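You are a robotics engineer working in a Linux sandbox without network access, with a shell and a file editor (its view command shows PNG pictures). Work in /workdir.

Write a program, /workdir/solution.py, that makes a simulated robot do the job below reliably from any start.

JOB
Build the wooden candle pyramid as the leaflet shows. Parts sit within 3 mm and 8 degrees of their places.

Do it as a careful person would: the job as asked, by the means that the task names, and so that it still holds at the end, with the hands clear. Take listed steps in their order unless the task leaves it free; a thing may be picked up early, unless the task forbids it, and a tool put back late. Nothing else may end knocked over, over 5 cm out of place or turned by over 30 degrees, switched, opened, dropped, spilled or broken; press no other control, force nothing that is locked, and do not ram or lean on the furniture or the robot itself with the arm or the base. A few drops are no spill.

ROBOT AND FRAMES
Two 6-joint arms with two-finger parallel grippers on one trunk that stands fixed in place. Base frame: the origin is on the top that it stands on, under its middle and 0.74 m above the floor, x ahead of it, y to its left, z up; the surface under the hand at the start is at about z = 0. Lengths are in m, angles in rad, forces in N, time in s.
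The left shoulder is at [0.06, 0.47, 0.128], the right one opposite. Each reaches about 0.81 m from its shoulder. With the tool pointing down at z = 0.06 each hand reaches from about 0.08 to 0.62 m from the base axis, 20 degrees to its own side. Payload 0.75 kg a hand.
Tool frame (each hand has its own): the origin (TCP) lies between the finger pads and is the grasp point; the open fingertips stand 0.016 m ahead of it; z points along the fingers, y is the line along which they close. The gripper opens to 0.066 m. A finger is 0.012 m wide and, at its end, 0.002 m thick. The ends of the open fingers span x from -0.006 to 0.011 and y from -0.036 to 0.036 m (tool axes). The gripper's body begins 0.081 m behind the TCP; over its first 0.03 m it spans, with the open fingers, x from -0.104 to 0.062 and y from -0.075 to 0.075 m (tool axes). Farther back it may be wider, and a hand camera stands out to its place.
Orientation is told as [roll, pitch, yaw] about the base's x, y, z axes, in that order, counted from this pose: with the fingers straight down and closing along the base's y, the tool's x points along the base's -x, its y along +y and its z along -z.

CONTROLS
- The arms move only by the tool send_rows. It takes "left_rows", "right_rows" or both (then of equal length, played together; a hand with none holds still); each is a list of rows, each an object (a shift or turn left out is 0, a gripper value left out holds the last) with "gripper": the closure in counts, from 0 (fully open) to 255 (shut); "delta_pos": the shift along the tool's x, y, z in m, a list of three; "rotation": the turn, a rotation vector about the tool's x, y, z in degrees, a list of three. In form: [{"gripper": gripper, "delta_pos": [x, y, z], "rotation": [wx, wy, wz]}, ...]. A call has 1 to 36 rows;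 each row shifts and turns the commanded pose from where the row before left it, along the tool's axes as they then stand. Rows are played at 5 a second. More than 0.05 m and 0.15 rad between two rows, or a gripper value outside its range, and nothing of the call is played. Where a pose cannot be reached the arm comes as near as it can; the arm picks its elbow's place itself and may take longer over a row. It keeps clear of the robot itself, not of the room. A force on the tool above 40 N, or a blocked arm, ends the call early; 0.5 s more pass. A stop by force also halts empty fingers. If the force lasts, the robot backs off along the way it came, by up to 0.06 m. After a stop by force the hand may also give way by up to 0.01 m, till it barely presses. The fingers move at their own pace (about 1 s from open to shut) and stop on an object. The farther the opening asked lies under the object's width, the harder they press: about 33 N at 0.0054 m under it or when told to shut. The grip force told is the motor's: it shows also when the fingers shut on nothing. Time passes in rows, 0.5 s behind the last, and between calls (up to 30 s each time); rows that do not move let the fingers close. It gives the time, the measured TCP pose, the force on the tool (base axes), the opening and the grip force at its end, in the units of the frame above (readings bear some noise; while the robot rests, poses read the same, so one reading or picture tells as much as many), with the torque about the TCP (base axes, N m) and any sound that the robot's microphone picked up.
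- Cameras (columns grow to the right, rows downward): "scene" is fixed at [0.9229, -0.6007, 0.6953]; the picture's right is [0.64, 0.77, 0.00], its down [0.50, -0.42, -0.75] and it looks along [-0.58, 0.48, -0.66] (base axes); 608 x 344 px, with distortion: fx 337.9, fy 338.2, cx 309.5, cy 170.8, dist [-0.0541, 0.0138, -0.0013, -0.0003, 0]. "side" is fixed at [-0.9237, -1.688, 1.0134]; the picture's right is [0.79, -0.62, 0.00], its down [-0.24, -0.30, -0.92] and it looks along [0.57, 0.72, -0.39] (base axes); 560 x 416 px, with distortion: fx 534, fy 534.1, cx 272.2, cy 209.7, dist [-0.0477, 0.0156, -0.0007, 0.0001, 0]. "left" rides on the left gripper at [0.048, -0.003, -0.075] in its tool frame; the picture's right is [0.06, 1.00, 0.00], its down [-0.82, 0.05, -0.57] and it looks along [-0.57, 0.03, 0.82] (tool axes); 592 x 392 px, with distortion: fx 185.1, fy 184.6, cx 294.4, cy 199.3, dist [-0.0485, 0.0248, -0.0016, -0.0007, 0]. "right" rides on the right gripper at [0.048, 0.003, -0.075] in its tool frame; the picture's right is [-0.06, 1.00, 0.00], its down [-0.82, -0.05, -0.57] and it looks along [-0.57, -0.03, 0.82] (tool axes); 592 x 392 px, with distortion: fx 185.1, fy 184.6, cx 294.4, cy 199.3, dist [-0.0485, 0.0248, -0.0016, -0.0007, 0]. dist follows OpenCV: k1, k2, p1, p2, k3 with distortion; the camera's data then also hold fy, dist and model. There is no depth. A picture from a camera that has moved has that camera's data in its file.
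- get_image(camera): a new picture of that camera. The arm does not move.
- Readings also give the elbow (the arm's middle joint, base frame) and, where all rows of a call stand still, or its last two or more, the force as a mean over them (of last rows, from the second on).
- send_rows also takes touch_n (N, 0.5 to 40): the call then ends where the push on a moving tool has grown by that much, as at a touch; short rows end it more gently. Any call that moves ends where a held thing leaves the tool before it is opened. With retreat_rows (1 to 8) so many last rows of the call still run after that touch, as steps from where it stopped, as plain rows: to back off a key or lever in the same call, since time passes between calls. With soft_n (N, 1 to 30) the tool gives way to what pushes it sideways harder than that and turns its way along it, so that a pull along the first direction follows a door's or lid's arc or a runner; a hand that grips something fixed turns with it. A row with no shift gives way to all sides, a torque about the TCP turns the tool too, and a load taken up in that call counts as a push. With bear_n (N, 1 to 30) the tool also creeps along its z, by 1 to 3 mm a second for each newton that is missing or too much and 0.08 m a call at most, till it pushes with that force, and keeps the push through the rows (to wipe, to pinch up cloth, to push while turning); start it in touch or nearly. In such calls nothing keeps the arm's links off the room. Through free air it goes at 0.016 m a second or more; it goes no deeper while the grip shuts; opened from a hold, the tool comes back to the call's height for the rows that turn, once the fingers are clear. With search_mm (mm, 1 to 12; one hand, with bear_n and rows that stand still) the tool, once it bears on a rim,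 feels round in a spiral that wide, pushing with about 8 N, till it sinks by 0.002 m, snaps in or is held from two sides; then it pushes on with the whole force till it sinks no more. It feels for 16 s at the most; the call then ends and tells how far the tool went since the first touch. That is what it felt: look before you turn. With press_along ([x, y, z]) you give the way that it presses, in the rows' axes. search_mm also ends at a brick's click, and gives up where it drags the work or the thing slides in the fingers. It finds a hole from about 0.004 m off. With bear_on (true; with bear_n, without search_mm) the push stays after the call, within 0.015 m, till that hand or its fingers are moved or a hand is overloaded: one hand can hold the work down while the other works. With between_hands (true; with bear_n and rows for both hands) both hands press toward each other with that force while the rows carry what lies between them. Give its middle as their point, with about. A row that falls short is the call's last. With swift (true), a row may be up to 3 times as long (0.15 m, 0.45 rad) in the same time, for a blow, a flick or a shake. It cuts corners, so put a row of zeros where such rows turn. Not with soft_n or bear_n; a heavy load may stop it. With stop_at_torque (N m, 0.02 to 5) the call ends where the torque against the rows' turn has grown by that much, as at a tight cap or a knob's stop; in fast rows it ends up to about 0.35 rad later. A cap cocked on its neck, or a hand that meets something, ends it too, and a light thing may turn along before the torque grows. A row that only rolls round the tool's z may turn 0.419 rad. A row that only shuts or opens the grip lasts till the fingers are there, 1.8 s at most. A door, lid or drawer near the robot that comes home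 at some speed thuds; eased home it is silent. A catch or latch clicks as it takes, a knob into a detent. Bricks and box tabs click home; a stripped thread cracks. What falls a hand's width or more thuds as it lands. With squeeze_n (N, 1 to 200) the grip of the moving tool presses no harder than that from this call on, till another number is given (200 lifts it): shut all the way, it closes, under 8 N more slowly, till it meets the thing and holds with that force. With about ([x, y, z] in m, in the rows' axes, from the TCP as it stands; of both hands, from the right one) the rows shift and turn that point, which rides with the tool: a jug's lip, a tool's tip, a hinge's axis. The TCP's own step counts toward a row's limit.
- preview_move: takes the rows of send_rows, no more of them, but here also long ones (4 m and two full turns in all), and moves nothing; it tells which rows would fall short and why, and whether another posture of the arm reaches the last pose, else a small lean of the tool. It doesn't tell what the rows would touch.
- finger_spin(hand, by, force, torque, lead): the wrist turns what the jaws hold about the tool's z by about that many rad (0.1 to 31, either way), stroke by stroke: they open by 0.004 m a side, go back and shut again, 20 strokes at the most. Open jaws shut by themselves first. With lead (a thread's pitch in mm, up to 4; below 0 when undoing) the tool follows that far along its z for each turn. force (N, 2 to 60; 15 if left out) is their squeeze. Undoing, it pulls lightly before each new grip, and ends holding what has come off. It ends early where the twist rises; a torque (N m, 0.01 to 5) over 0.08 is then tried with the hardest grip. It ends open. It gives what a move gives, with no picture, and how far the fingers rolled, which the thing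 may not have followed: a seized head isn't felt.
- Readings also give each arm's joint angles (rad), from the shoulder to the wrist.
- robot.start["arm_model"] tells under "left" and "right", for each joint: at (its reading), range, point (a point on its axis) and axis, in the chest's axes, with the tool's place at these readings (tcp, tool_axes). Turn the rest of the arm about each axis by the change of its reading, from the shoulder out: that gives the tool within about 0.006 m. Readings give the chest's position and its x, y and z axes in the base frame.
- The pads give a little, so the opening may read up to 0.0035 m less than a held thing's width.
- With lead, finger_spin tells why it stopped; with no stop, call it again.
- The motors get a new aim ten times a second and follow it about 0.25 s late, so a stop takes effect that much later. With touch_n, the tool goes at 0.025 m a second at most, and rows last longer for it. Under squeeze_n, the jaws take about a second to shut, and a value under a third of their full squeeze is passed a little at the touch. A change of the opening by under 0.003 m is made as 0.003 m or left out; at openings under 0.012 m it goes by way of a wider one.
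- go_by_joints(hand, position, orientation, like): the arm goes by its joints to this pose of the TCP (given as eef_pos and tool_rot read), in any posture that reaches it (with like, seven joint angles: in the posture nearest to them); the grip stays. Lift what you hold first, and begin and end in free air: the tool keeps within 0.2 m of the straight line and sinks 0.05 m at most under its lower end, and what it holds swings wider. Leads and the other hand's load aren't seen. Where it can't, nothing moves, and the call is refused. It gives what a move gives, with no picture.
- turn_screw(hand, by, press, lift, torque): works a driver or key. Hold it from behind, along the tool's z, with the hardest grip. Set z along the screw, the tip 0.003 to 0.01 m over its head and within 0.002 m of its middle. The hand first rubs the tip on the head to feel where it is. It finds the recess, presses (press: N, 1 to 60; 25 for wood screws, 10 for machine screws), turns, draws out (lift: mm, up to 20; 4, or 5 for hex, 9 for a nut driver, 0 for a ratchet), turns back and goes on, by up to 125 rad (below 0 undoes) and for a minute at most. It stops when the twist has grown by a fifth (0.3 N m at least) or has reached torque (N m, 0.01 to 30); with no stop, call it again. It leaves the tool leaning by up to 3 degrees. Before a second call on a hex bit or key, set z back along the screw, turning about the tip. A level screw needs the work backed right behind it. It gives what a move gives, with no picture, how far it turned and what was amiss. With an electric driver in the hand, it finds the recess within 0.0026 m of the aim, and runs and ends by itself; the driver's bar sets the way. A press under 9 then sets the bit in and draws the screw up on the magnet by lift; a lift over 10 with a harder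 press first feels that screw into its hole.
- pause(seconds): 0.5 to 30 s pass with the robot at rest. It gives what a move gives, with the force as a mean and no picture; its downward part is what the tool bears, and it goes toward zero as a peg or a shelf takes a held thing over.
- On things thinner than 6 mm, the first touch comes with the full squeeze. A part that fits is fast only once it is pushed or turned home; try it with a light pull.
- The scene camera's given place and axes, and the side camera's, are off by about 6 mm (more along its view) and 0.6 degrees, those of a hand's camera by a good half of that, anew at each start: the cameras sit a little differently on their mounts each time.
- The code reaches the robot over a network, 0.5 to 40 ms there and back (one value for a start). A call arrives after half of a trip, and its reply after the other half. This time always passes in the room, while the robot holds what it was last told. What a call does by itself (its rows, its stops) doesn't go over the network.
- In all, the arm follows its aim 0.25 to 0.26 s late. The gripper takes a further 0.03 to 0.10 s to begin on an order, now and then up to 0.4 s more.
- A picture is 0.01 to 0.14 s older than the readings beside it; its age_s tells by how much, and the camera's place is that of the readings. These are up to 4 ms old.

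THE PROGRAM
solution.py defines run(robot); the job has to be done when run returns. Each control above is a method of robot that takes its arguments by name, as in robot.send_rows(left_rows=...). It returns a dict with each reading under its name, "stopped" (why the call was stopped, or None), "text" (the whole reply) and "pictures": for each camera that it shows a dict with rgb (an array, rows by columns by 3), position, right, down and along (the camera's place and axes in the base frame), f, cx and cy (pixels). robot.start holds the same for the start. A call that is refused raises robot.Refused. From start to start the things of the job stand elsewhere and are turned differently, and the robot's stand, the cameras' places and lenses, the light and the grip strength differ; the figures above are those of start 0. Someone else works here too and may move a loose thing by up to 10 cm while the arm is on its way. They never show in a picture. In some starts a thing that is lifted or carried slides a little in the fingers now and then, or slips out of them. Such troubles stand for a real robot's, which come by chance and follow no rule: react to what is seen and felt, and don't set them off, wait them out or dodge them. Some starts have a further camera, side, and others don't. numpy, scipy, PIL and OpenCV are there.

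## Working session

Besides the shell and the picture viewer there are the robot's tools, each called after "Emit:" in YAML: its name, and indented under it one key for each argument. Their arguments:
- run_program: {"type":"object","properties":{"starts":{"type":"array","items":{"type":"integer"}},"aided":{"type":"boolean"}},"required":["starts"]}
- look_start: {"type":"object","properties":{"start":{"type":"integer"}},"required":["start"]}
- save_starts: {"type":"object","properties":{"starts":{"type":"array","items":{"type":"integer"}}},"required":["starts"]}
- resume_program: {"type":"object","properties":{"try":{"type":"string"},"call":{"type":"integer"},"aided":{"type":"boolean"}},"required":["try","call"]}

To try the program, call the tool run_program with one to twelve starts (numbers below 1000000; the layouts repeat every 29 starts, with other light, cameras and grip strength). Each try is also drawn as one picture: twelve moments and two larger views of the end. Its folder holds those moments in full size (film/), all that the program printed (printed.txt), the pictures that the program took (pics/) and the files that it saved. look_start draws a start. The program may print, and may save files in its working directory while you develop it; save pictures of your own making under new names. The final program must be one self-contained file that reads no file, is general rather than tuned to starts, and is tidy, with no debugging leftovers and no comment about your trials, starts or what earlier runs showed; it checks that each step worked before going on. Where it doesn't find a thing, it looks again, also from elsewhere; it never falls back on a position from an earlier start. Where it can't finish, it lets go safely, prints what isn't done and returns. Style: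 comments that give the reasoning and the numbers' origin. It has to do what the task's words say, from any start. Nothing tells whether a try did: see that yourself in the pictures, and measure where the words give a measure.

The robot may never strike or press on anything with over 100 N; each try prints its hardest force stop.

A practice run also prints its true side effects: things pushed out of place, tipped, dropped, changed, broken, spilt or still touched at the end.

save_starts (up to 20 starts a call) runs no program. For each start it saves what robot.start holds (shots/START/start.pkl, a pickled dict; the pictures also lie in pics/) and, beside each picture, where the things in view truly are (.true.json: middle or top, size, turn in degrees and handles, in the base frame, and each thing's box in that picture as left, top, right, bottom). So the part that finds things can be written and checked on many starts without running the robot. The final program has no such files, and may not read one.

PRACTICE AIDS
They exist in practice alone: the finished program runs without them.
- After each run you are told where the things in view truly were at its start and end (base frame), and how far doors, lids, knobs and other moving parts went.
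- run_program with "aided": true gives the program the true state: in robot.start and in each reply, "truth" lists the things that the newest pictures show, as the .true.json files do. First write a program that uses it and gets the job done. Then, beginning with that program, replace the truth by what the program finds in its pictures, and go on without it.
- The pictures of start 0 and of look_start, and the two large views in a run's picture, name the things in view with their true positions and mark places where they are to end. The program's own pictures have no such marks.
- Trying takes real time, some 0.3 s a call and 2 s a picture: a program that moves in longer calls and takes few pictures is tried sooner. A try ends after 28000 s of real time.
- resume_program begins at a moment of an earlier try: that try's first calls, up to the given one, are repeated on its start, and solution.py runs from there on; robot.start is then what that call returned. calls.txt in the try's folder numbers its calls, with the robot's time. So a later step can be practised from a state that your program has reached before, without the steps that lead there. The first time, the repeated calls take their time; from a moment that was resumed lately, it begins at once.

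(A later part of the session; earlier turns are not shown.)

View /workdir/v/a.png

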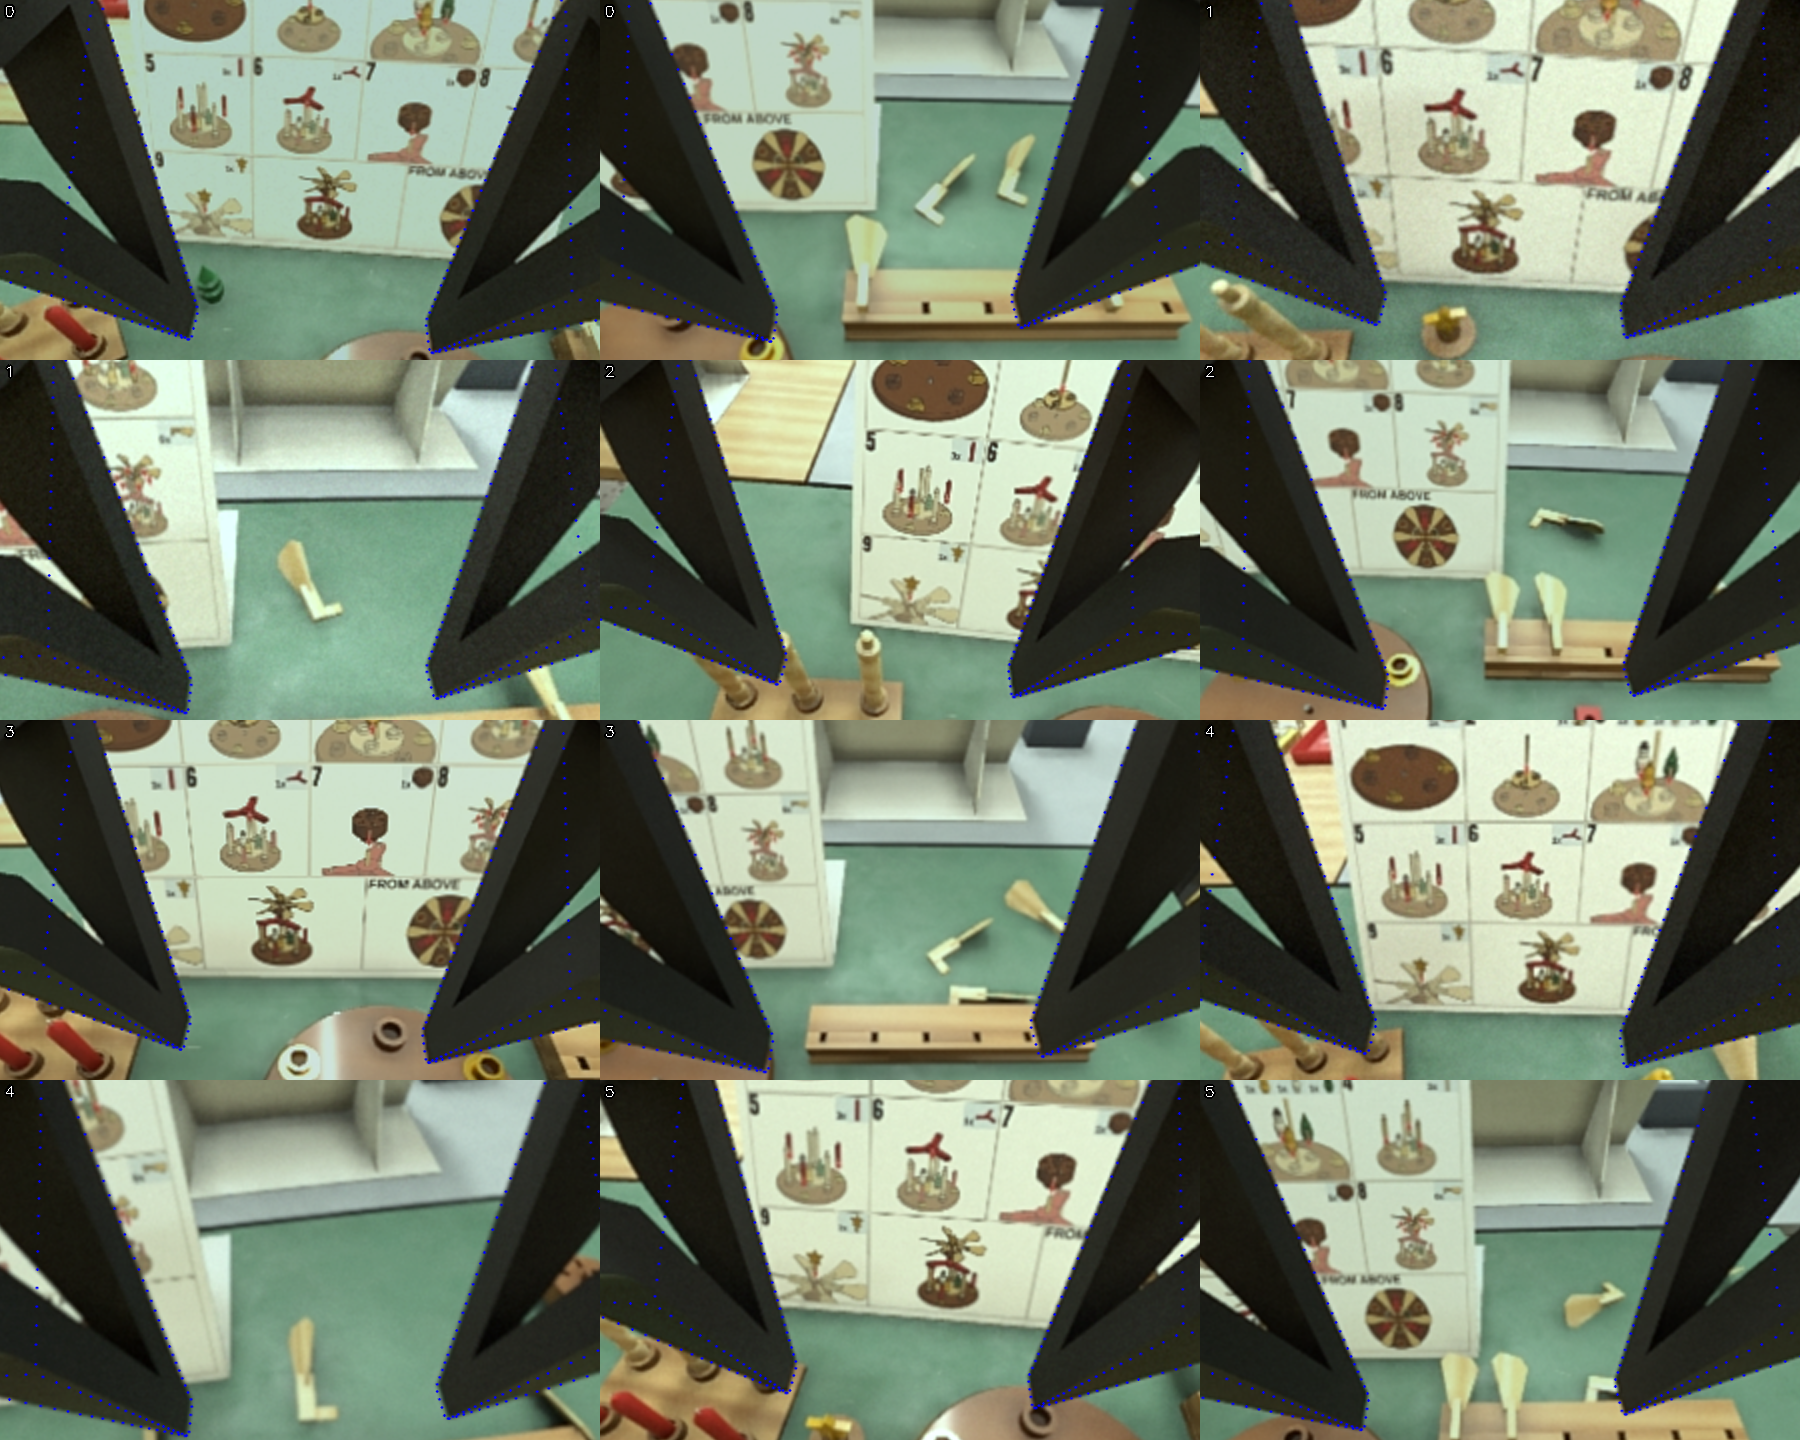

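```bash
cd /workdir && ls && ls src dev && wc -l src/*.py && cat mk
```

```text
dev
lay.py
mk
pics
runs
shots
solution.py
src
start0
v
dev:
C17.pkl
C17b.pkl
C17c.pkl
D17.pkl
I17.pkl
an.py
ba.py
dbg.py
geo0.py
geom.py
kin.py
load.py
m1.py
m2.py
m3.py
m4.py
m5.py
m6.py
par.json
pmodels.py
scene17.py
x0.py
x1.py
x2.py
x3.py
x4.py
x5.py
xlib.py

src:
00_head.py
10_shape.py
12_parts.py
20_vision.py
30_arm.py
   78 src/00_head.py
  154 src/10_shape.py
   60 src/12_parts.py
  240 src/20_vision.py
  113 src/30_arm.py
  645 total
#!/bin/bash
cd /workdir; cat src/*.py "$@" > solution.py
```

```bash
cd /workdir && cat src/00_head.py src/10_shape.py src/12_parts.py
```

```text
"""Builds the wooden candle pyramid with two soft arms and their hand cameras."""
import os

for _pool in ("OPENBLAS_NUM_THREADS", "OMP_NUM_THREADS"):
    os.environ.setdefault(_pool, "1")  # the matrices here are small; threads only cost time

import cv2
import numpy as np
from scipy.spatial import ConvexHull, cKDTree
from scipy.spatial.transform import Rotation

cv2.setNumThreads(1)
MM = 1e-3
DEG = np.pi / 180
UP = np.array([0.0, 0.0, 1.0])


class Trouble(Exception):
    """A step did not work out; the message says which."""


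# ---------------------------------------------------------------------------- poses (4 x 4)

def pose(p=(0, 0, 0), R=np.eye(3)):
    p, R = np.asarray(p, float), np.asarray(R, float)
    T = np.zeros(np.broadcast_shapes(p.shape[:-1], R.shape[:-2]) + (4, 4))
    T[..., :3, :3], T[..., :3, 3], T[..., 3, 3] = R, p, 1
    return T


def shift(x=0.0, y=0.0, z=0.0):
    return pose(np.stack(np.broadcast_arrays(x, y, z), -1))


def turn(axis, angle):
    """Turn about the x, y or z axis (0, 1, 2); the angle may be an array."""
    T = pose(np.zeros(np.shape(angle) + (3,)))
    i, j = (axis + 1) % 3, (axis + 2) % 3
    T[..., i, i] = T[..., j, j] = np.cos(angle)
    T[..., j, i] = np.sin(angle)
    T[..., i, j] = -T[..., j, i]
    return T


def inv(T):
    R = np.swapaxes(T[..., :3, :3], -1, -2)
    return pose(-(R @ T[..., :3, 3:])[..., 0], R)


def apply(T, P):
    return P @ np.swapaxes(T[..., :3, :3], -1, -2) + (T[:3, 3] if T.ndim == 2 else T[..., None, :3, 3])


def unit(v):
    return v / np.maximum(np.linalg.norm(v, axis=-1, keepdims=True), 1e-12)


def motion(d):
    """The pose for six numbers: a shift and a rotation vector."""
    d = np.asarray(d, float)
    return pose(d[..., :3], Rotation.from_rotvec(d[..., 3:]).as_matrix())


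def change(A, B):
    """The six numbers that lead from pose A to pose B, in A's axes."""
    D = inv(A) @ B
    return np.concatenate([D[..., :3, 3], Rotation.from_matrix(D[..., :3, :3]).as_rotvec()], -1)


def heading(T):
    return np.arctan2(T[1, 0], T[0, 0])


def lean(T):
    """Angle between a pose's z axis and the vertical."""
    return np.arccos(np.clip(T[..., 2, 2], -1, 1))


# ---------------------------------------------------------------------------- solids

class Shape:
    """A solid given in mm: lathes (centre, profile of (radius, height) from bottom to top), convex hulls
    (their corners) and marks (outlines of holes in level faces). It knows its edges, what it hides from an
    eye, and how far points are from it."""

    STEP = 2.5   # mm between edge points
    CELL = 0.5   # mm, grid of the lathes' distance tables
    PAD = 30.0   # mm by which these tables reach beyond the lathe

    def __init__(self, lathes=(), hulls=(), marks=()):
        self.rows, self.cones, self.flanks = [], [], []
        self.tables, self.planes = [], []
        for centre, profile in lathes:
            self.add_lathe(centre, np.array(profile, float))
        for corners in hulls:
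            self.add_hull(np.array(corners, float))
        for outline in marks:
            for a, b in zip(np.array(outline, float), np.roll(outline, 1, 0)):
                self.add_line(a, b, UP, UP, mark=True)
        rows = np.vstack(self.rows)
        self.points, self.tangents, self.normal1, self.normal2 = rows[:, :3] * MM, rows[:, 3:6], rows[:, 6:9], rows[:, 9:12]
        self.crease = ((self.normal1 * self.normal2).sum(1) < 0.72) | (rows[:, 12] > 0)  # over 44 degrees shows
        self.cones = np.reshape(self.cones, (-1, 6)) * MM
        self.flanks = np.reshape(self.flanks, (-1, 7)) * [MM, MM, MM, MM, 1, 1, 1]
        self.middle = (self.points.min(0) + self.points.max(0)) / 2
        self.radius = np.linalg.norm(self.points - self.middle, axis=1).max() + 2 * MM

    def add_line(self, a, b, normal1, normal2, mark=False):
        n = max(1, round(np.linalg.norm(b - a) / self.STEP))
        along = (np.arange(n)[:, None] + 0.5) / n
        self.rows.append(np.c_[a + along * (b - a), np.tile(np.r_[unit(b - a), normal1, normal2, mark], (n, 1))])

    def add_lathe(self, centre, profile):
        sides = np.diff(profile, axis=0)
        normals = np.vstack([[0, 1], unit(sides[:, ::-1] * [1, -1]), [0, 1]])
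        for i, (r, z) in enumerate(profile):
            if r > 0.3:
                n = int(np.clip(2 * np.pi * r / self.STEP, 16, 110))
                angle = (np.arange(n) + 0.5 * (i % 2)) * 2 * np.pi / n
                c, s, one = np.cos(angle), np.sin(angle), np.ones(n)
                faces = [np.c_[m[0] * c, m[0] * s, m[1] * one] for m in normals[i:i + 2]]
                self.rows.append(np.c_[centre[0] + r * c, centre[1] + r * s, z * one, -s, c, 0 * c, faces[0], faces[1], 0 * c])
        for start, side, normal in zip(profile, sides, normals[1:]):
            self.cones.append([*centre, *start, *(start + side)])
            n = max(1, round(np.linalg.norm(side) / self.STEP)) if normal[0] > 0.05 else 0
            self.flanks += [[*centre, *(start + (k + 0.5) / n * side), *normal, way] for k in range(n) for way in (-1, 1)]
        low = profile[:, 1].min() - self.PAD
        cells = np.round((np.vstack([[0, profile[0, 1]], profile, [0, profile[-1, 1]]]) - [0, low]) / self.CELL).astype(np.int32)
        free = np.ones(cells.max(0)[::-1] + int(self.PAD / self.CELL), np.uint8)
        cv2.fillPoly(free, [cells], 0)
        self.tables.append((np.r_[centre, low] * MM, cv2.distanceTransform(free, cv2.DIST_L2, 5) * self.CELL * MM))

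    def add_hull(self, corners):
        planes = ConvexHull(corners).equations
        planes = np.array([p for i, p in enumerate(planes) if not np.isclose(planes[:i], p, atol=2e-3).all(1).any()])
        self.planes.append(planes * [1, 1, 1, MM])
        on = np.abs(corners @ planes[:, :3].T + planes[:, 3]) < 0.02
        for i in range(len(corners)):
            for j in range(i):
                shared = planes[on[i] & on[j], :3]
                if len(shared) > 1:
                    self.add_line(corners[i], corners[j], shared[0], shared[1])

    def edges(self, eye):
        """Edge points that face the eye: places, directions, outward normals, and which are outlines."""
        sight = eye - self.points
        front1, front2 = (sight * self.normal1).sum(1) > 0, (sight * self.normal2).sum(1) > 0
        outline = front1 != front2
        shown = outline | (self.crease & front1)
        x, y, r, z, nr, nz, way = self.flanks.T  # a lathe's flank shows where the sight line grazes it
        graze = (nr * r - nz * (eye[2] - z)) / (nr * np.hypot(eye[0] - x, eye[1] - y) + 1e-12)
        angle = np.arctan2(eye[1] - y, eye[0] - x) + way * np.arccos(np.clip(graze, -1, 1))
        c, s, keep = np.cos(angle), np.sin(angle), np.abs(graze) < 1
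        return (np.vstack([self.points[shown], np.c_[x + r * c, y + r * s, z][keep]]),
                np.vstack([self.tangents[shown], np.c_[-nz * c, -nz * s, nr][keep]]),
                np.vstack([unit(self.normal1 + self.normal2)[shown], np.c_[nr * c, nr * s, nz][keep]]),
                np.r_[outline[shown], np.ones(keep.sum(), bool)])

    def hides(self, eye, points):
        """Which points lie behind the solid (by over 0.8 mm, so that its own edges still show)."""
        hidden = np.zeros(len(points), bool)
        far = np.linalg.norm(points - eye, axis=1)
        rays, middle = (points - eye) / far[:, None], self.middle - eye
        along = rays @ middle
        near = (middle @ middle - along ** 2 < self.radius ** 2) & (along - self.radius < far)
        if not near.any():
            return hidden
        rays, far = rays[near], far[near, None] - 0.8 * MM
        hit = np.zeros(len(rays), bool)
        dx, dy, dz = rays.T[:, :, None]
        with np.errstate(all="ignore"):
            level = self.cones[:, 3] == self.cones[:, 5]
            x, y, r0, z0, r1, z1 = self.cones[level].T
            t = (z0 - eye[2]) / dz
            r = np.hypot(eye[0] - x + t * dx, eye[1] - y + t * dy)
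            hit |= ((t > 0) & (t < far) & ((r - r0) * (r - r1) < 0)).any(1)
            x, y, r0, z0, r1, z1 = self.cones[~level].T
            ox, oy, slope = eye[0] - x, eye[1] - y, (r1 - r0) / (z1 - z0)
            r = r0 + slope * (eye[2] - z0)
            a, b = dx * dx + dy * dy - (slope * dz) ** 2, ox * dx + oy * dy - r * slope * dz
            root = np.sqrt(b * b - a * (ox * ox + oy * oy - r * r))
            for t in ((-b - root) / a, (-b + root) / a):
                z = eye[2] + t * dz
                hit |= ((t > 0) & (t < far) & ((z - z0) * (z - z1) < 0)).any(1)
            for planes in self.planes:
                rate = rays @ planes[:, :3].T
                t = -(planes[:, :3] @ eye + planes[:, 3] + 0.02 * MM) / rate
                enter, leave = np.where(rate < 0, t, 0).max(1), np.where(rate >= 0, t, 9).min(1)
                hit |= (enter < leave) & (enter < far[:, 0])
        hidden[near] = hit
        return hidden

    def distance(self, points):
        """Distance from the solid: zero or less inside, and never more than the true one."""
        best = np.full(len(points), np.inf)
        for origin, table in self.tables:
            p = (points - origin) / (self.CELL * MM)
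            cell = np.stack([p[:, 2], np.hypot(p[:, 0], p[:, 1])])
            inside = np.clip(np.round(cell), 0, np.array(table.shape)[:, None] - 1).astype(int)
            beyond = np.hypot(*(cell - inside)) * self.CELL * MM
            best = np.minimum(best, np.hypot(table[inside[0], inside[1]], beyond))
        for planes in self.planes:
            best = np.minimum(best, (points @ planes[:, :3].T + planes[:, 3]).max(1))
        return best


def circle(radius, count, first=0.0):
    angles = first + np.arange(count) * 2 * np.pi / count
    return np.c_[radius * np.cos(angles), radius * np.sin(angles)]


def prism(outline, z0, z1):
    return np.array([(x, y, z) for z in (z0, z1) for x, y in outline], float)


def rectangle(x0, x1, y0, y1):
    return [(x0, y0), (x1, y0), (x1, y1), (x0, y1)]


def level(outline, z):
    return np.array([(x, y, z) for x, y in outline], float)


def tube(outer, inner, bottom, top):
    return [(outer, bottom), (outer, top), (inner, top), (inner, bottom + 0.1), (0, bottom + 0.1)]


def solid(*profile):
    """A lathe about the origin, closed at both ends."""
    return (0, 0), [(0, profile[0][1]), *profile, (0, profile[-1][1])]


# Sizes in mm, measured by fitting these solids to close pictures. Each part stands on z = 0.
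SOCKETS, CUPS, RINGS = circle(68, 3), circle(83, 3, np.pi / 3), circle(30, 3)
SHAPES = {
    "base": Shape([solid((101, 0), (103, 5), (103, 12.3), (100, 18.1)), ((0, 0), [(2.5, 18.1), (2.5, 25.6), (0, 25.6)])]
                  + [(c, tube(12.9, 8.05, 18.1, 31)) for c in SOCKETS]
                  + [(c, [(16, 18.1), (16, 19)] + tube(10.15, 7.05, 19, 30)) for c in CUPS]),
    "turntable": Shape([solid((46, 10), (46, 16.2)), solid((4.05, 16.2), (4.05, 150)), solid((12, 0), (12, 10))]
                       + [(c, tube(12.4, 9.1, 16.2, 22)) for c in RINGS]),
    "tree": Shape([solid((8.2, 0), (8.2, 9), (11.7, 9.6), (11.9, 18.1), (9.6, 22.9), (10.05, 30.2), (8.2, 32.8), (0.6, 52))]),
    "snowman": Shape([solid((8.5, 0), (8.5, 8.2), (7.2, 10), (11.6, 16.1), (11.6, 24.4), (7.1, 30.6), (8.5, 34.2),
                            (8.8, 43.6), (8.9, 44.1), (5.3, 44.1), (5.3, 52))]),
    "bell": Shape([solid((8, 0), (8, 8), (11.7, 9.9), (12.1, 12.5), (9.5, 19.3), (9.4, 33.6), (7.1, 39.3), (2.9, 41.7),
                         (4, 45.6), (2, 48))]),
    "pillar": Shape([solid((7.7, 0), (7.8, 15.8), (7.2, 23.7), (6.5, 35.6), (7.7, 48), (7.9, 85), (6.1, 92.2), (7.95, 99.7),
                           (7.95, 108.6), (3.8, 108.6), (3.8, 122))]),
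    "candle": Shape([solid((6.7, 0), (6.7, 63.2), (3.5, 68), (1.5, 70))]),
    "yoke": Shape([solid((21, 0), (21, 14))],
                  [apply(turn(2, k * 120 * DEG), prism(rectangle(10, 81.1, -10.9, 10.9), 0, 11.5)) for k in range(3)],
                  [level(circle(4.9, 16), 14)] + [level(c + circle(4.75, 16), 11.5) for c in SOCKETS]),
    "hub": Shape([solid((31, 14), (31, 40)), ((0, 0), tube(8.5, 4.3, 40, 48)), solid((14, 0), (14, 14))], (),
                 [apply(turn(2, k * 60 * DEG), level(rectangle(16, 26.5, -2.7, 2.7), 40)) for k in range(6)]),
    "rack": Shape([((x, y), tube(12.75, 8.7, 8, 17.8)) for x in (-30, 30) for y in (-60, 0, 60)],
                  [prism(rectangle(-51.7, 51.7, -84.7, 84.7), 0, 8)]),
}

# A finger from its tip back to the gripper's body, with y counted from the plane of its pad.
BLADE = np.array([(8.2, 0, 17.5), (-1.25, 0, 17.5), (18.4, 6, -31.6), (-26.2, 6.8, -56), (18.4, 21, -31.6), (-26.2, 29, -56)])
FINGER = np.array([(8.6, -0.4, 18), (-1.7, -0.4, 18), (8.6, 2.6, 18), (-1.7, 2.6, 18), (19, 5.5, -31), (-27, 6, -56),
                   (19, 22, -31), (-27, 30, -56), (23, 5, -83), (-21, 5, -83), (23, 43, -83), (-21, 43, -83), (22, 42, -46), (-21, 42, -46)])
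SHAPES["blades"] = Shape(hulls=[(BLADE + [0, 33, 0]) * [1, s, 1] for s in (-1, 1)])
FINGERS = [(s, Shape(hulls=[FINGER * [1, s, 1]])) for s in (-1, 1)]
PALM = Shape(hulls=[prism(rectangle(-30, 30, -55, 55), -200, -81), prism(rectangle(-104, 0, -24, 24), -125, -85),
                    prism(rectangle(0, 62, -20, 20), -110, -80)])


class Body:
    """A thing on the table (T is its pose) or in a hand (grip is its pose in the fingers' frame)."""

    def __init__(self, kind, T):
        self.kind, self.shape, self.T = kind, SHAPES[kind], T
        self.holder = self.grip = None
        self.seated = False

    @property
    def place(self):
        return self.holder.hand() @ self.grip if self.holder else self.T

    @property
    def own(self):
        """The pose that fits work on."""
        return self.grip if self.holder else self.T

    @own.setter
    def own(self, T):
        if self.holder:
            self.grip = T
        else:
            self.T = T
```

```bash
cd /workdir && cat src/20_vision.py src/30_arm.py
```

```text
# ---------------------------------------------------------------------------- seeing

TABLE_COLOUR = np.array([110.0, 150.0, 122.0])  # pictures are balanced so that the green top has this colour
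RANDOM = np.random.default_rng(0)


def cross_matrix(p):
    return np.cross(np.eye(3), p)


def spread(frame, mm, degrees):
    """Turns standard normal numbers into small motions of a body: with these deviations along and about the
    axes of `frame`, which is given in the body's axes."""
    R, p = frame[:3, :3], frame[:3, 3]
    sizes = np.r_[np.broadcast_to(mm, 3) * MM, np.broadcast_to(degrees, 3) * DEG]
    return np.block([[R, cross_matrix(p) @ R], [np.zeros((3, 3)), R]]) * sizes


def upright_spread(T, mm, degrees, about=(0, 0, 0)):
    """The same with the base frame's axes, for a body at T, turning about a point of the body."""
    return spread(pose(about, T[:3, :3].T), mm, degrees)


class View:
    """A picture from a hand's camera, with the camera's pose C and what stood in its way."""

    def __init__(self, arm, picture, bodies, other):
        self.arm, self.q, self.bodies, self.mate = arm, arm.q, bodies, None
        self.f, self.c = np.array([picture["f"], picture["fy"]]), np.array([picture["cx"], picture["cy"]])
        self.lens = np.array(picture["dist"], float)
        rgb = np.asarray(picture["rgb"], np.float32)
        self.size = np.array(rgb.shape[1::-1])
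        some = rgb[:220:4, ::4].reshape(-1, 3)  # the fingers fill the rest
        green = some[(some[:, 1] > 1.06 * some[:, 0]) & (some[:, 1] > some[:, 2]) & (some[:, 1] > 45)]
        if len(green) > 600:
            arm.gain = TABLE_COLOUR / np.median(green, 0)
        self.image = rgb * arm.gain.astype(np.float32)
        self.fields = {}
        self.C = self.expected = arm.camera(arm.q)
        # A calibrated arm's error at the work, 0.12 m before the camera.
        self.spread = spread(shift(z=0.12), 0.6, 0.2)
        self.other_hand = other.hand()
        self.near_screens = [(shape, inv(arm.eye) @ shift(y=s * arm.gap / 2)) for s, shape in FINGERS]
        self.far_screens = [(shape, shift(y=s * other.gap / 2)) for s, shape in FINGERS] + [(PALM, np.eye(4))]

    @property
    def hand(self):
        return self.C @ inv(self.arm.eye)

    def seen(self, body):
        """The body's pose in the camera's frame."""
        if body.holder is self.arm:
            return inv(self.arm.eye) @ body.grip
        if body.holder:
            return inv(self.C) @ (self.mate.hand if self.mate else self.other_hand) @ body.grip
        return inv(self.C) @ body.T

    def project(self, P):
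        x, y = (P[..., i] / np.maximum(P[..., 2], 1e-4) for i in (0, 1))
        k1, k2, p1, p2, _ = self.lens
        r2 = np.minimum(x * x + y * y, 4)
        radial = 1 + r2 * (k1 + r2 * k2)
        return np.stack([x * radial + 2 * p1 * x * y + p2 * (r2 + 2 * x * x),
                         y * radial + p1 * (r2 + 2 * y * y) + 2 * p2 * x * y], -1) * self.f + self.c

    def covers(self, P, uv):
        """Within the picture, less its far corners, where the lens model no longer holds."""
        return (P[:, 2] > 0.02) & (np.hypot(P[:, 0], P[:, 1]) < 1.35 * P[:, 2]) & ((uv > 4) & (uv < self.size - 5)).all(1)

    def unhidden(self, P, bodies):
        other = inv(self.C) @ (self.mate.hand if self.mate else self.other_hand)
        screens = [(b.shape, self.seen(b)) for b in bodies] + [(shape, other @ T) for shape, T in self.far_screens]
        free = np.ones(len(P), bool)
        for shape, T in self.near_screens + screens:
            T = inv(T)
            free[free] = ~shape.hides(T[:3, 3], apply(T, P[free]))
        return free

    def edges(self, bodies, screens=None):
        """For each body the edge points that should show: body point, pixel, normal in the picture (outward
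        on outlines), whether it is an outline, and a weight."""
        parts = []
        for k, body in enumerate(bodies):
            T = self.seen(body)
            points, tangents, outward, outline = body.shape.edges(inv(T)[:3, 3])
            parts.append(np.c_[points, apply(T, points), tangents @ T[:3, :3].T, outward @ T[:3, :3].T, outline, np.full(len(points), k)])
        rows = np.vstack(parts)
        rows = rows[self.covers(rows[:, 3:6], self.project(rows[:, 3:6]))]
        screens = self.bodies if screens is None else screens
        rows = rows[self.unhidden(rows[:, 3:6], list(bodies) + [b for b in screens if b not in bodies])]
        P = rows[:, 3:6]
        uv = self.project(P)
        along = self.project(P + Shape.STEP * MM * rows[:, 6:9]) - uv
        normal = unit(along[:, ::-1] * [-1, 1])
        normal *= np.where(((self.project(P + 1e-4 * rows[:, 9:12]) - uv) * normal).sum(1) < 0, -1, 1)[:, None]
        weight = np.minimum(np.linalg.norm(along, axis=1) / 3, 1)  # points closer than 3 px tell the same
        i, j = cKDTree(uv).query_pairs(3.6, output_type="ndarray").T
        across = np.abs(((uv[j] - uv[i]) * normal[i]).sum(1))
        blurred = (across > 0.7) & (across < 2.6) & (np.abs((normal[i] * normal[j]).sum(1)) > 0.8)
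        weight[np.union1d(i[blurred], j[blurred])] *= 0.2  # edges this close run together in the picture
        return [(rows[m, :3], uv[m], normal[m], rows[m, 12] > 0, weight[m]) for m in rows[:, 13] == np.arange(len(bodies))[:, None]]

    def sample(self, image, uv, how=cv2.INTER_LINEAR):
        uv = uv.astype(np.float32)
        return cv2.remap(image, uv[..., 0], uv[..., 1], how, borderMode=cv2.BORDER_REPLICATE)

    def steps(self, uv, normal, reach):
        """The four strongest colour steps across each edge point: their offsets (px) and strengths."""
        offsets = np.arange(-reach - 1.5, reach + 1.51, 0.5)
        line = uv[:, None] + offsets[:, None] * normal[:, None]
        profile = sum(self.sample(self.image, line + k * normal[:, None, ::-1] * [-1, 1], cv2.INTER_CUBIC) for k in (-1, 0, 1)) / 3
        slope = np.sqrt(((profile[:, 2:] - profile[:, :-2]) ** 2).mean(2))
        a, b, c = slope[:, :-2], slope[:, 1:-1], slope[:, 2:]
        strength = np.where((b > a) & (b >= c), b, 0)
        at = offsets[2:-2] + 0.25 * (a - c) / np.minimum(a - 2 * b + c, -1e-6)
        order = np.argsort(-strength, axis=1)[:, :4]
        return np.take_along_axis(at, order, 1), np.take_along_axis(strength, order, 1)

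    def field(self, kind, blur):
        """Per pixel: the edges' doubled direction (which averages out in clutter) and the likeness to a kind's colour."""
        if "edges" not in self.fields:
            smooth = cv2.GaussianBlur(self.image, (0, 0), 0.9)
            gx, gy = cv2.Sobel(smooth, -1, 1, 0) / 8, cv2.Sobel(smooth, -1, 0, 1) / 8
            xx, xy, yy = (gx * gx).sum(2), (gx * gy).sum(2), (gy * gy).sum(2)
            self.fields["edges"] = np.dstack([xx - yy, 2 * xy]) / (xx + yy + 120)[..., None]
        if (kind, blur) not in self.fields:
            edges = cv2.GaussianBlur(self.fields["edges"], (0, 0), blur) * np.float32(np.hypot(1, blur / 1.5))
            self.fields[kind, blur] = np.dstack([edges, cv2.GaussianBlur(self.likeness(kind), (0, 0), blur)])
        return self.fields[kind, blur]

    def likeness(self, kind):
        if kind not in self.fields:
            self.fields[kind] = likeness(kind, cv2.GaussianBlur(self.image, (0, 0), 0.7))
        return self.fields[kind]


def soft(x):
    return np.clip(0.5 + 0.5 * x, 0, 1)


def likeness(kind, image):
    """How well each pixel suits a kind of thing, 0 to 1."""
    r, g, b = np.log(np.moveaxis(image, -1, 0) + 12)
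    if kind == "blades":
        return soft((4.2 - g) / 0.25)
    return soft((r - g + 0.08) / 0.1) * soft((r - 4.1) / 0.2)


def search(views, body, motions, starts=None, count=700):
    """Random search for a body about its pose, or about each of several, with normal numbers put through
    `motions`. It narrows in from a blurred picture to a sharp one and returns the best score."""
    results = []
    for start in [body.own] if starts is None else starts:
        body.own = start
        sights, size = [], 1.0
        for view in views:
            (points, uv, normal, outline, weight), = view.edges([body])
            if len(points) > 5:
                some = RANDOM.choice(len(points), min(len(points), 110), replace=False, p=weight / weight.sum())
                T = view.seen(body)
                sights.append((view, T, points[some], normal[some], outline[some], weight.sum() ** 0.5))
                moved = view.project(apply(T @ motion(RANDOM.normal(size=(20, 6)) @ motions.T), points[some]))
                size = max(size, np.median(np.abs(moved - uv[some])) * 1.5)
        best, scale, top = np.zeros((1, 6)), 1.0, -1.0
        while sights and scale * size > 0.45:
            blur = 5.0 if scale * size > 12 else 2.5 if scale * size > 4 else 1.0
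            n = count if scale == 1 else count // 3
            tries = np.vstack([best, best[RANDOM.integers(len(best), size=n)] + scale * RANDOM.normal(size=(n, 6))])
            moves, score = motion(tries @ motions.T), -0.004 * (tries ** 2).sum(1)
            for view, T, points, normal, outline, share in sights:
                uv, field = view.project(apply(T @ moves, points)), view.field(body.kind, blur)
                value = view.sample(field, uv)
                value = (value[..., 0] * (normal[:, 0] ** 2 - normal[:, 1] ** 2) + value[..., 1] * 2 * normal[:, 0] * normal[:, 1]).mean(1)
                if outline.any():
                    across = normal[outline] * (1 + blur)
                    inner, outer = (view.sample(field, uv[:, outline] + s * across)[..., 2].mean(1) for s in (-1, 1))
                    value += 0.6 * inner - 0.3 * outer
                score += value * share / sum(s[-1] for s in sights)
            order = np.argsort(-score)
            best, top, scale = tries[order[:6]], score[order[0]], scale * 0.4
        results.append((top, start @ motion(motions @ best[0])))
    results.sort(key=lambda r: -r[0])
    body.own = results[0][1]
    return results


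def fit(views, free, stages=((5, 2.0), (3, 1.2), (3, 0.9))):
    """Fit bodies and cameras to the edges in the pictures.

    free maps each body to its spread about its present pose, or to (pose, spread). Each stage gives how far
    edges are sought and their scale in px. Returns for each body the share of its edges that were found and
    their number; view.firmness tells how well each camera is pinned down."""
    bodies = list(free)
    priors = [p if isinstance(p, tuple) else (b.own, p) for b, p in free.items()] + [(v.expected, v.spread) for v in views]
    slot = {item: np.arange(6 * k, 6 * k + 6) for k, item in enumerate(bodies + list(views))}
    weights = [np.linalg.inv(S @ S.T) for _, S in priors]
    for reach, scale in stages:
        matches = [(view, body, points, uv, normal, weight, *view.steps(uv, normal, reach))
                   for view in views for body, (points, uv, normal, _, weight) in zip(bodies, view.edges(bodies)) if len(points) > 2]
        for _ in range(3):
            A, b = np.zeros((6 * len(slot), 6 * len(slot))), np.zeros(6 * len(slot))
            found = {body: np.zeros(2) for body in bodies}
            for view in views:
                view.firmness = np.zeros((6, 6))
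            for view, body, points, uv, normal, weight, offsets, strength in matches:
                T = view.seen(body)
                P = apply(T, points)
                miss = offsets - ((view.project(P) - uv) * normal).sum(1)[:, None]
                trust = strength ** 2 / (strength ** 2 + 100) / (1 + (miss / scale) ** 2) ** 2
                pick = np.arange(len(P)), (trust * strength ** 0.3).argmax(1)
                miss, trust = miss[pick], trust[pick] * weight
                found[body] += trust.sum(), weight.sum()
                g = normal * view.f / P[:, 2:]
                g = np.c_[g, -(g * P[:, :2]).sum(1) / P[:, 2]]  # px of miss per m in the camera's frame

                def lever(frame):
                    g_there = g @ frame[:3, :3]
                    return np.c_[g_there, np.cross(apply(inv(frame), P), g_there)]

                columns = {body: lever(T)}
                if body.holder is not view.arm:
                    columns[view] = -lever(np.eye(4))
                    view.firmness += columns[view].T @ (columns[view] * trust[:, None]) / scale ** 2
                    if body.holder and view.mate in slot:
                        columns[view.mate] = lever(inv(view.C) @ view.mate.C)
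                J, at = np.hstack(list(columns.values())), np.concatenate([slot[item] for item in columns])
                A[np.ix_(at, at)] += J.T @ (J * trust[:, None]) / scale ** 2
                b[at] += J.T @ (trust * miss) / scale ** 2
            now = [body.own for body in bodies] + [view.C for view in views]
            for at, T, (T0, _), W in zip(slot.values(), now, priors, weights):
                A[np.ix_(at, at)] += W
                b[at] -= W @ change(T0, T)
            moves = motion(np.linalg.solve(A, b).reshape(-1, 6))
            for body, move in zip(bodies, moves):
                body.own = body.own @ move
            for view, move in zip(views, moves[len(bodies):]):
                view.C = view.C @ move
    return {body: (hit / max(total, 1), total) for body, (hit, total) in found.items()}


# ---------------------------------------------------------------------------- arms

# Link lengths and joint ranges from robot.start["arm_model"]; the ranges keep a margin, and the
# wrist stays bent one way, so that each pose has a single posture.
UPPER, FORE, HAND = np.array([0.05955, 0.0, 0.3]), 0.3, 0.1997
LOWEST = np.array([-3.0, -1.7, 0.45, -2.6, 0.22, -2.95])
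HIGHEST = np.array([3.0, 1.15, 2.95, 2.6, 2.1, 2.95])
FINGERS_DOWN = np.diag([-1.0, 1.0, -1.0, 1.0])  # the tool at roll = pitch = yaw = 0
# The hand cameras on their mounts as the task tells them (shift, rotation vector).
MOUNTS = {"left": motion([0.048, -0.0029, -0.0747, -0.4901, -0.4620, 1.4593]),
          "right": motion([0.048, 0.0029, -0.0747, -0.4688, -0.4981, 1.5739])}


class Arm:
    """One arm: its kinematics, what is known of their errors, and its motion.

    Joint vectors q are always in terms of the readings. hand(q) is where the fingers then truly are."""

    def __init__(self, robot, side):
        self.robot, self.side = robot, side
        self.sign = 1.0 if side == "left" else -1.0
        self.shoulder = np.array([0.06, 0.47 * self.sign, 0.128])
        self.eye = MOUNTS[side]     # the camera in the fingers' frame
        self.local = np.eye(4)      # what the last look showed of the error that remains at this place
        self.held = None
        self.gain = np.ones(3)      # colour balance of its camera
        self.trim = np.zeros(6)
        self.calibrate(np.zeros(18))
        self.read(robot.start)
        self.aim = self.q

    def frames(self, q):
        """Elbow, wrist and tool poses of the ideal arm."""
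        elbow = pose(self.shoulder) @ turn(2, q[..., 0]) @ turn(1, q[..., 1]) @ pose(UPPER) @ turn(1, q[..., 2])
        wrist = elbow @ shift(z=FORE) @ turn(2, q[..., 3]) @ turn(1, q[..., 4])
        return elbow, wrist, wrist @ turn(2, q[..., 5]) @ shift(z=HAND)

    def tool(self, q):
        return self.frames(q)[2]

    def inverse(self, T):
        """Joints of the ideal arm for tool poses; NaN out of reach."""
        w = T[..., :3, 3] - HAND * T[..., :3, 2] - self.shoulder
        out, upper, rake = np.hypot(w[..., 0], w[..., 1]), np.linalg.norm(UPPER), np.arctan2(UPPER[0], UPPER[2])
        c = (out ** 2 + w[..., 2] ** 2 - upper ** 2 - FORE ** 2) / (2 * upper * FORE)
        bend = np.arccos(np.where(np.abs(c) <= 1, c, np.nan))
        q0 = np.arctan2(w[..., 1], w[..., 0])
        q1 = np.arctan2(out, w[..., 2]) - np.arctan2(FORE * np.sin(bend), upper + FORE * c) - rake
        M = turn(1, -q1 - bend - rake) @ turn(2, -q0) @ T
        return np.stack([q0, q1, bend + rake, np.arctan2(M[..., 1, 2], M[..., 0, 2]),
                         np.arccos(np.clip(M[..., 2, 2], -1, 1)), np.arctan2(M[..., 2, 1], -M[..., 2, 0])], -1)

    def calibrate(self, errors):
        """errors: the joints' zeros, the seat of the arm's foot and the seat of the camera (6 each)."""
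        self.errors, self.zeros = errors, errors[:6]
        self.foot = pose(self.shoulder) @ motion(errors[6:12]) @ pose(-self.shoulder)
        self.mount = self.eye @ motion(errors[12:])

    def camera(self, q):
        return self.foot @ self.tool(q + self.zeros) @ self.mount

    def hand(self, q=None):
        return self.local @ self.camera(self.q if q is None else q) @ inv(self.eye)

    def joints(self, H):
        """Readings at which the fingers are at the poses H; NaN where the arm can't get there."""
        q = self.inverse(inv(self.local @ self.foot) @ H @ (self.eye @ inv(self.mount))) - self.zeros
        return np.where(((q > LOWEST) & (q < HIGHEST)).all(-1, keepdims=True), q, np.nan)

    def read(self, reply):
        R = Rotation.from_euler("xyz", reply[self.side + "_tool_rot"]).as_matrix()
        self.q = self.inverse(pose(reply[self.side + "_eef_pos"], R) @ FINGERS_DOWN)
        self.gap = reply[self.side + "_finger_gap"]
        self.force = np.array(reply[self.side + "_ft_force"])

    def order(self, q, way):
        """What to command so that the joints come to q, moving in the directions `way` (-1 to 1 each).

        Each joint sags under its load and sticks within a band of friction. Both were measured by stepping
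        to and fro at many postures: in mrad, with the shoulder's load in N m from the links' weights."""
        elbow, wrist, tool = (np.einsum("...i,...i", T[..., :2, 3] - self.shoulder[:2], turn(2, q[..., 0])[..., :2, 0])
                              for T in self.frames(q))
        load = (7.6 * elbow + 8.5 * wrist + 4.0 * tool)[..., None]
        shoulder = np.eye(6)[1]
        sag = np.array([0, 1.5, 6.8, 0, 1.5, 0]) + 3.2 * load * shoulder
        band = np.array([2.3, 8.2, 7.2, 2.6, 3.6, 3.0]) + 1.6 * np.abs(load) * shoulder
        return q + (band * way - sag) * 1e-3 + self.trim

    def sync(self):
        """Make the robot's commanded pose a known one, the one that holds the arm where it is."""
        self.trim = np.zeros(6)
        self.aim = self.order(self.q, 0)
        T = self.tool(self.aim) @ FINGERS_DOWN
        self.read(self.robot.go_by_joints(hand=self.side, position=T[:3, 3].tolist(),
                                          orientation=Rotation.from_matrix(T[:3, :3]).as_euler("xyz").tolist()))

    def send(self, aims, grip=None, **options):
        """Play joint aims as rows. False if the robot cut them short."""
        for first in range(0, len(aims), 36):
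            part = aims[first:first + 36]
            T = self.tool(np.vstack([self.aim, part]))
            rows = [{"delta_pos": d[:3].tolist(), "rotation": (d[3:] / DEG).tolist()} for d in change(T[:-1], T[1:])]
            if grip is not None:
                rows[0]["gripper"] = grip
            reply = self.robot.send_rows(**{self.side + "_rows": rows}, **options)
            self.read(reply)
            self.aim = part[-1]
            if reply["stopped"] or "out of reach" in reply["text"] or "would meet" in reply["text"]:
                self.sync()
                return False
        return True
```

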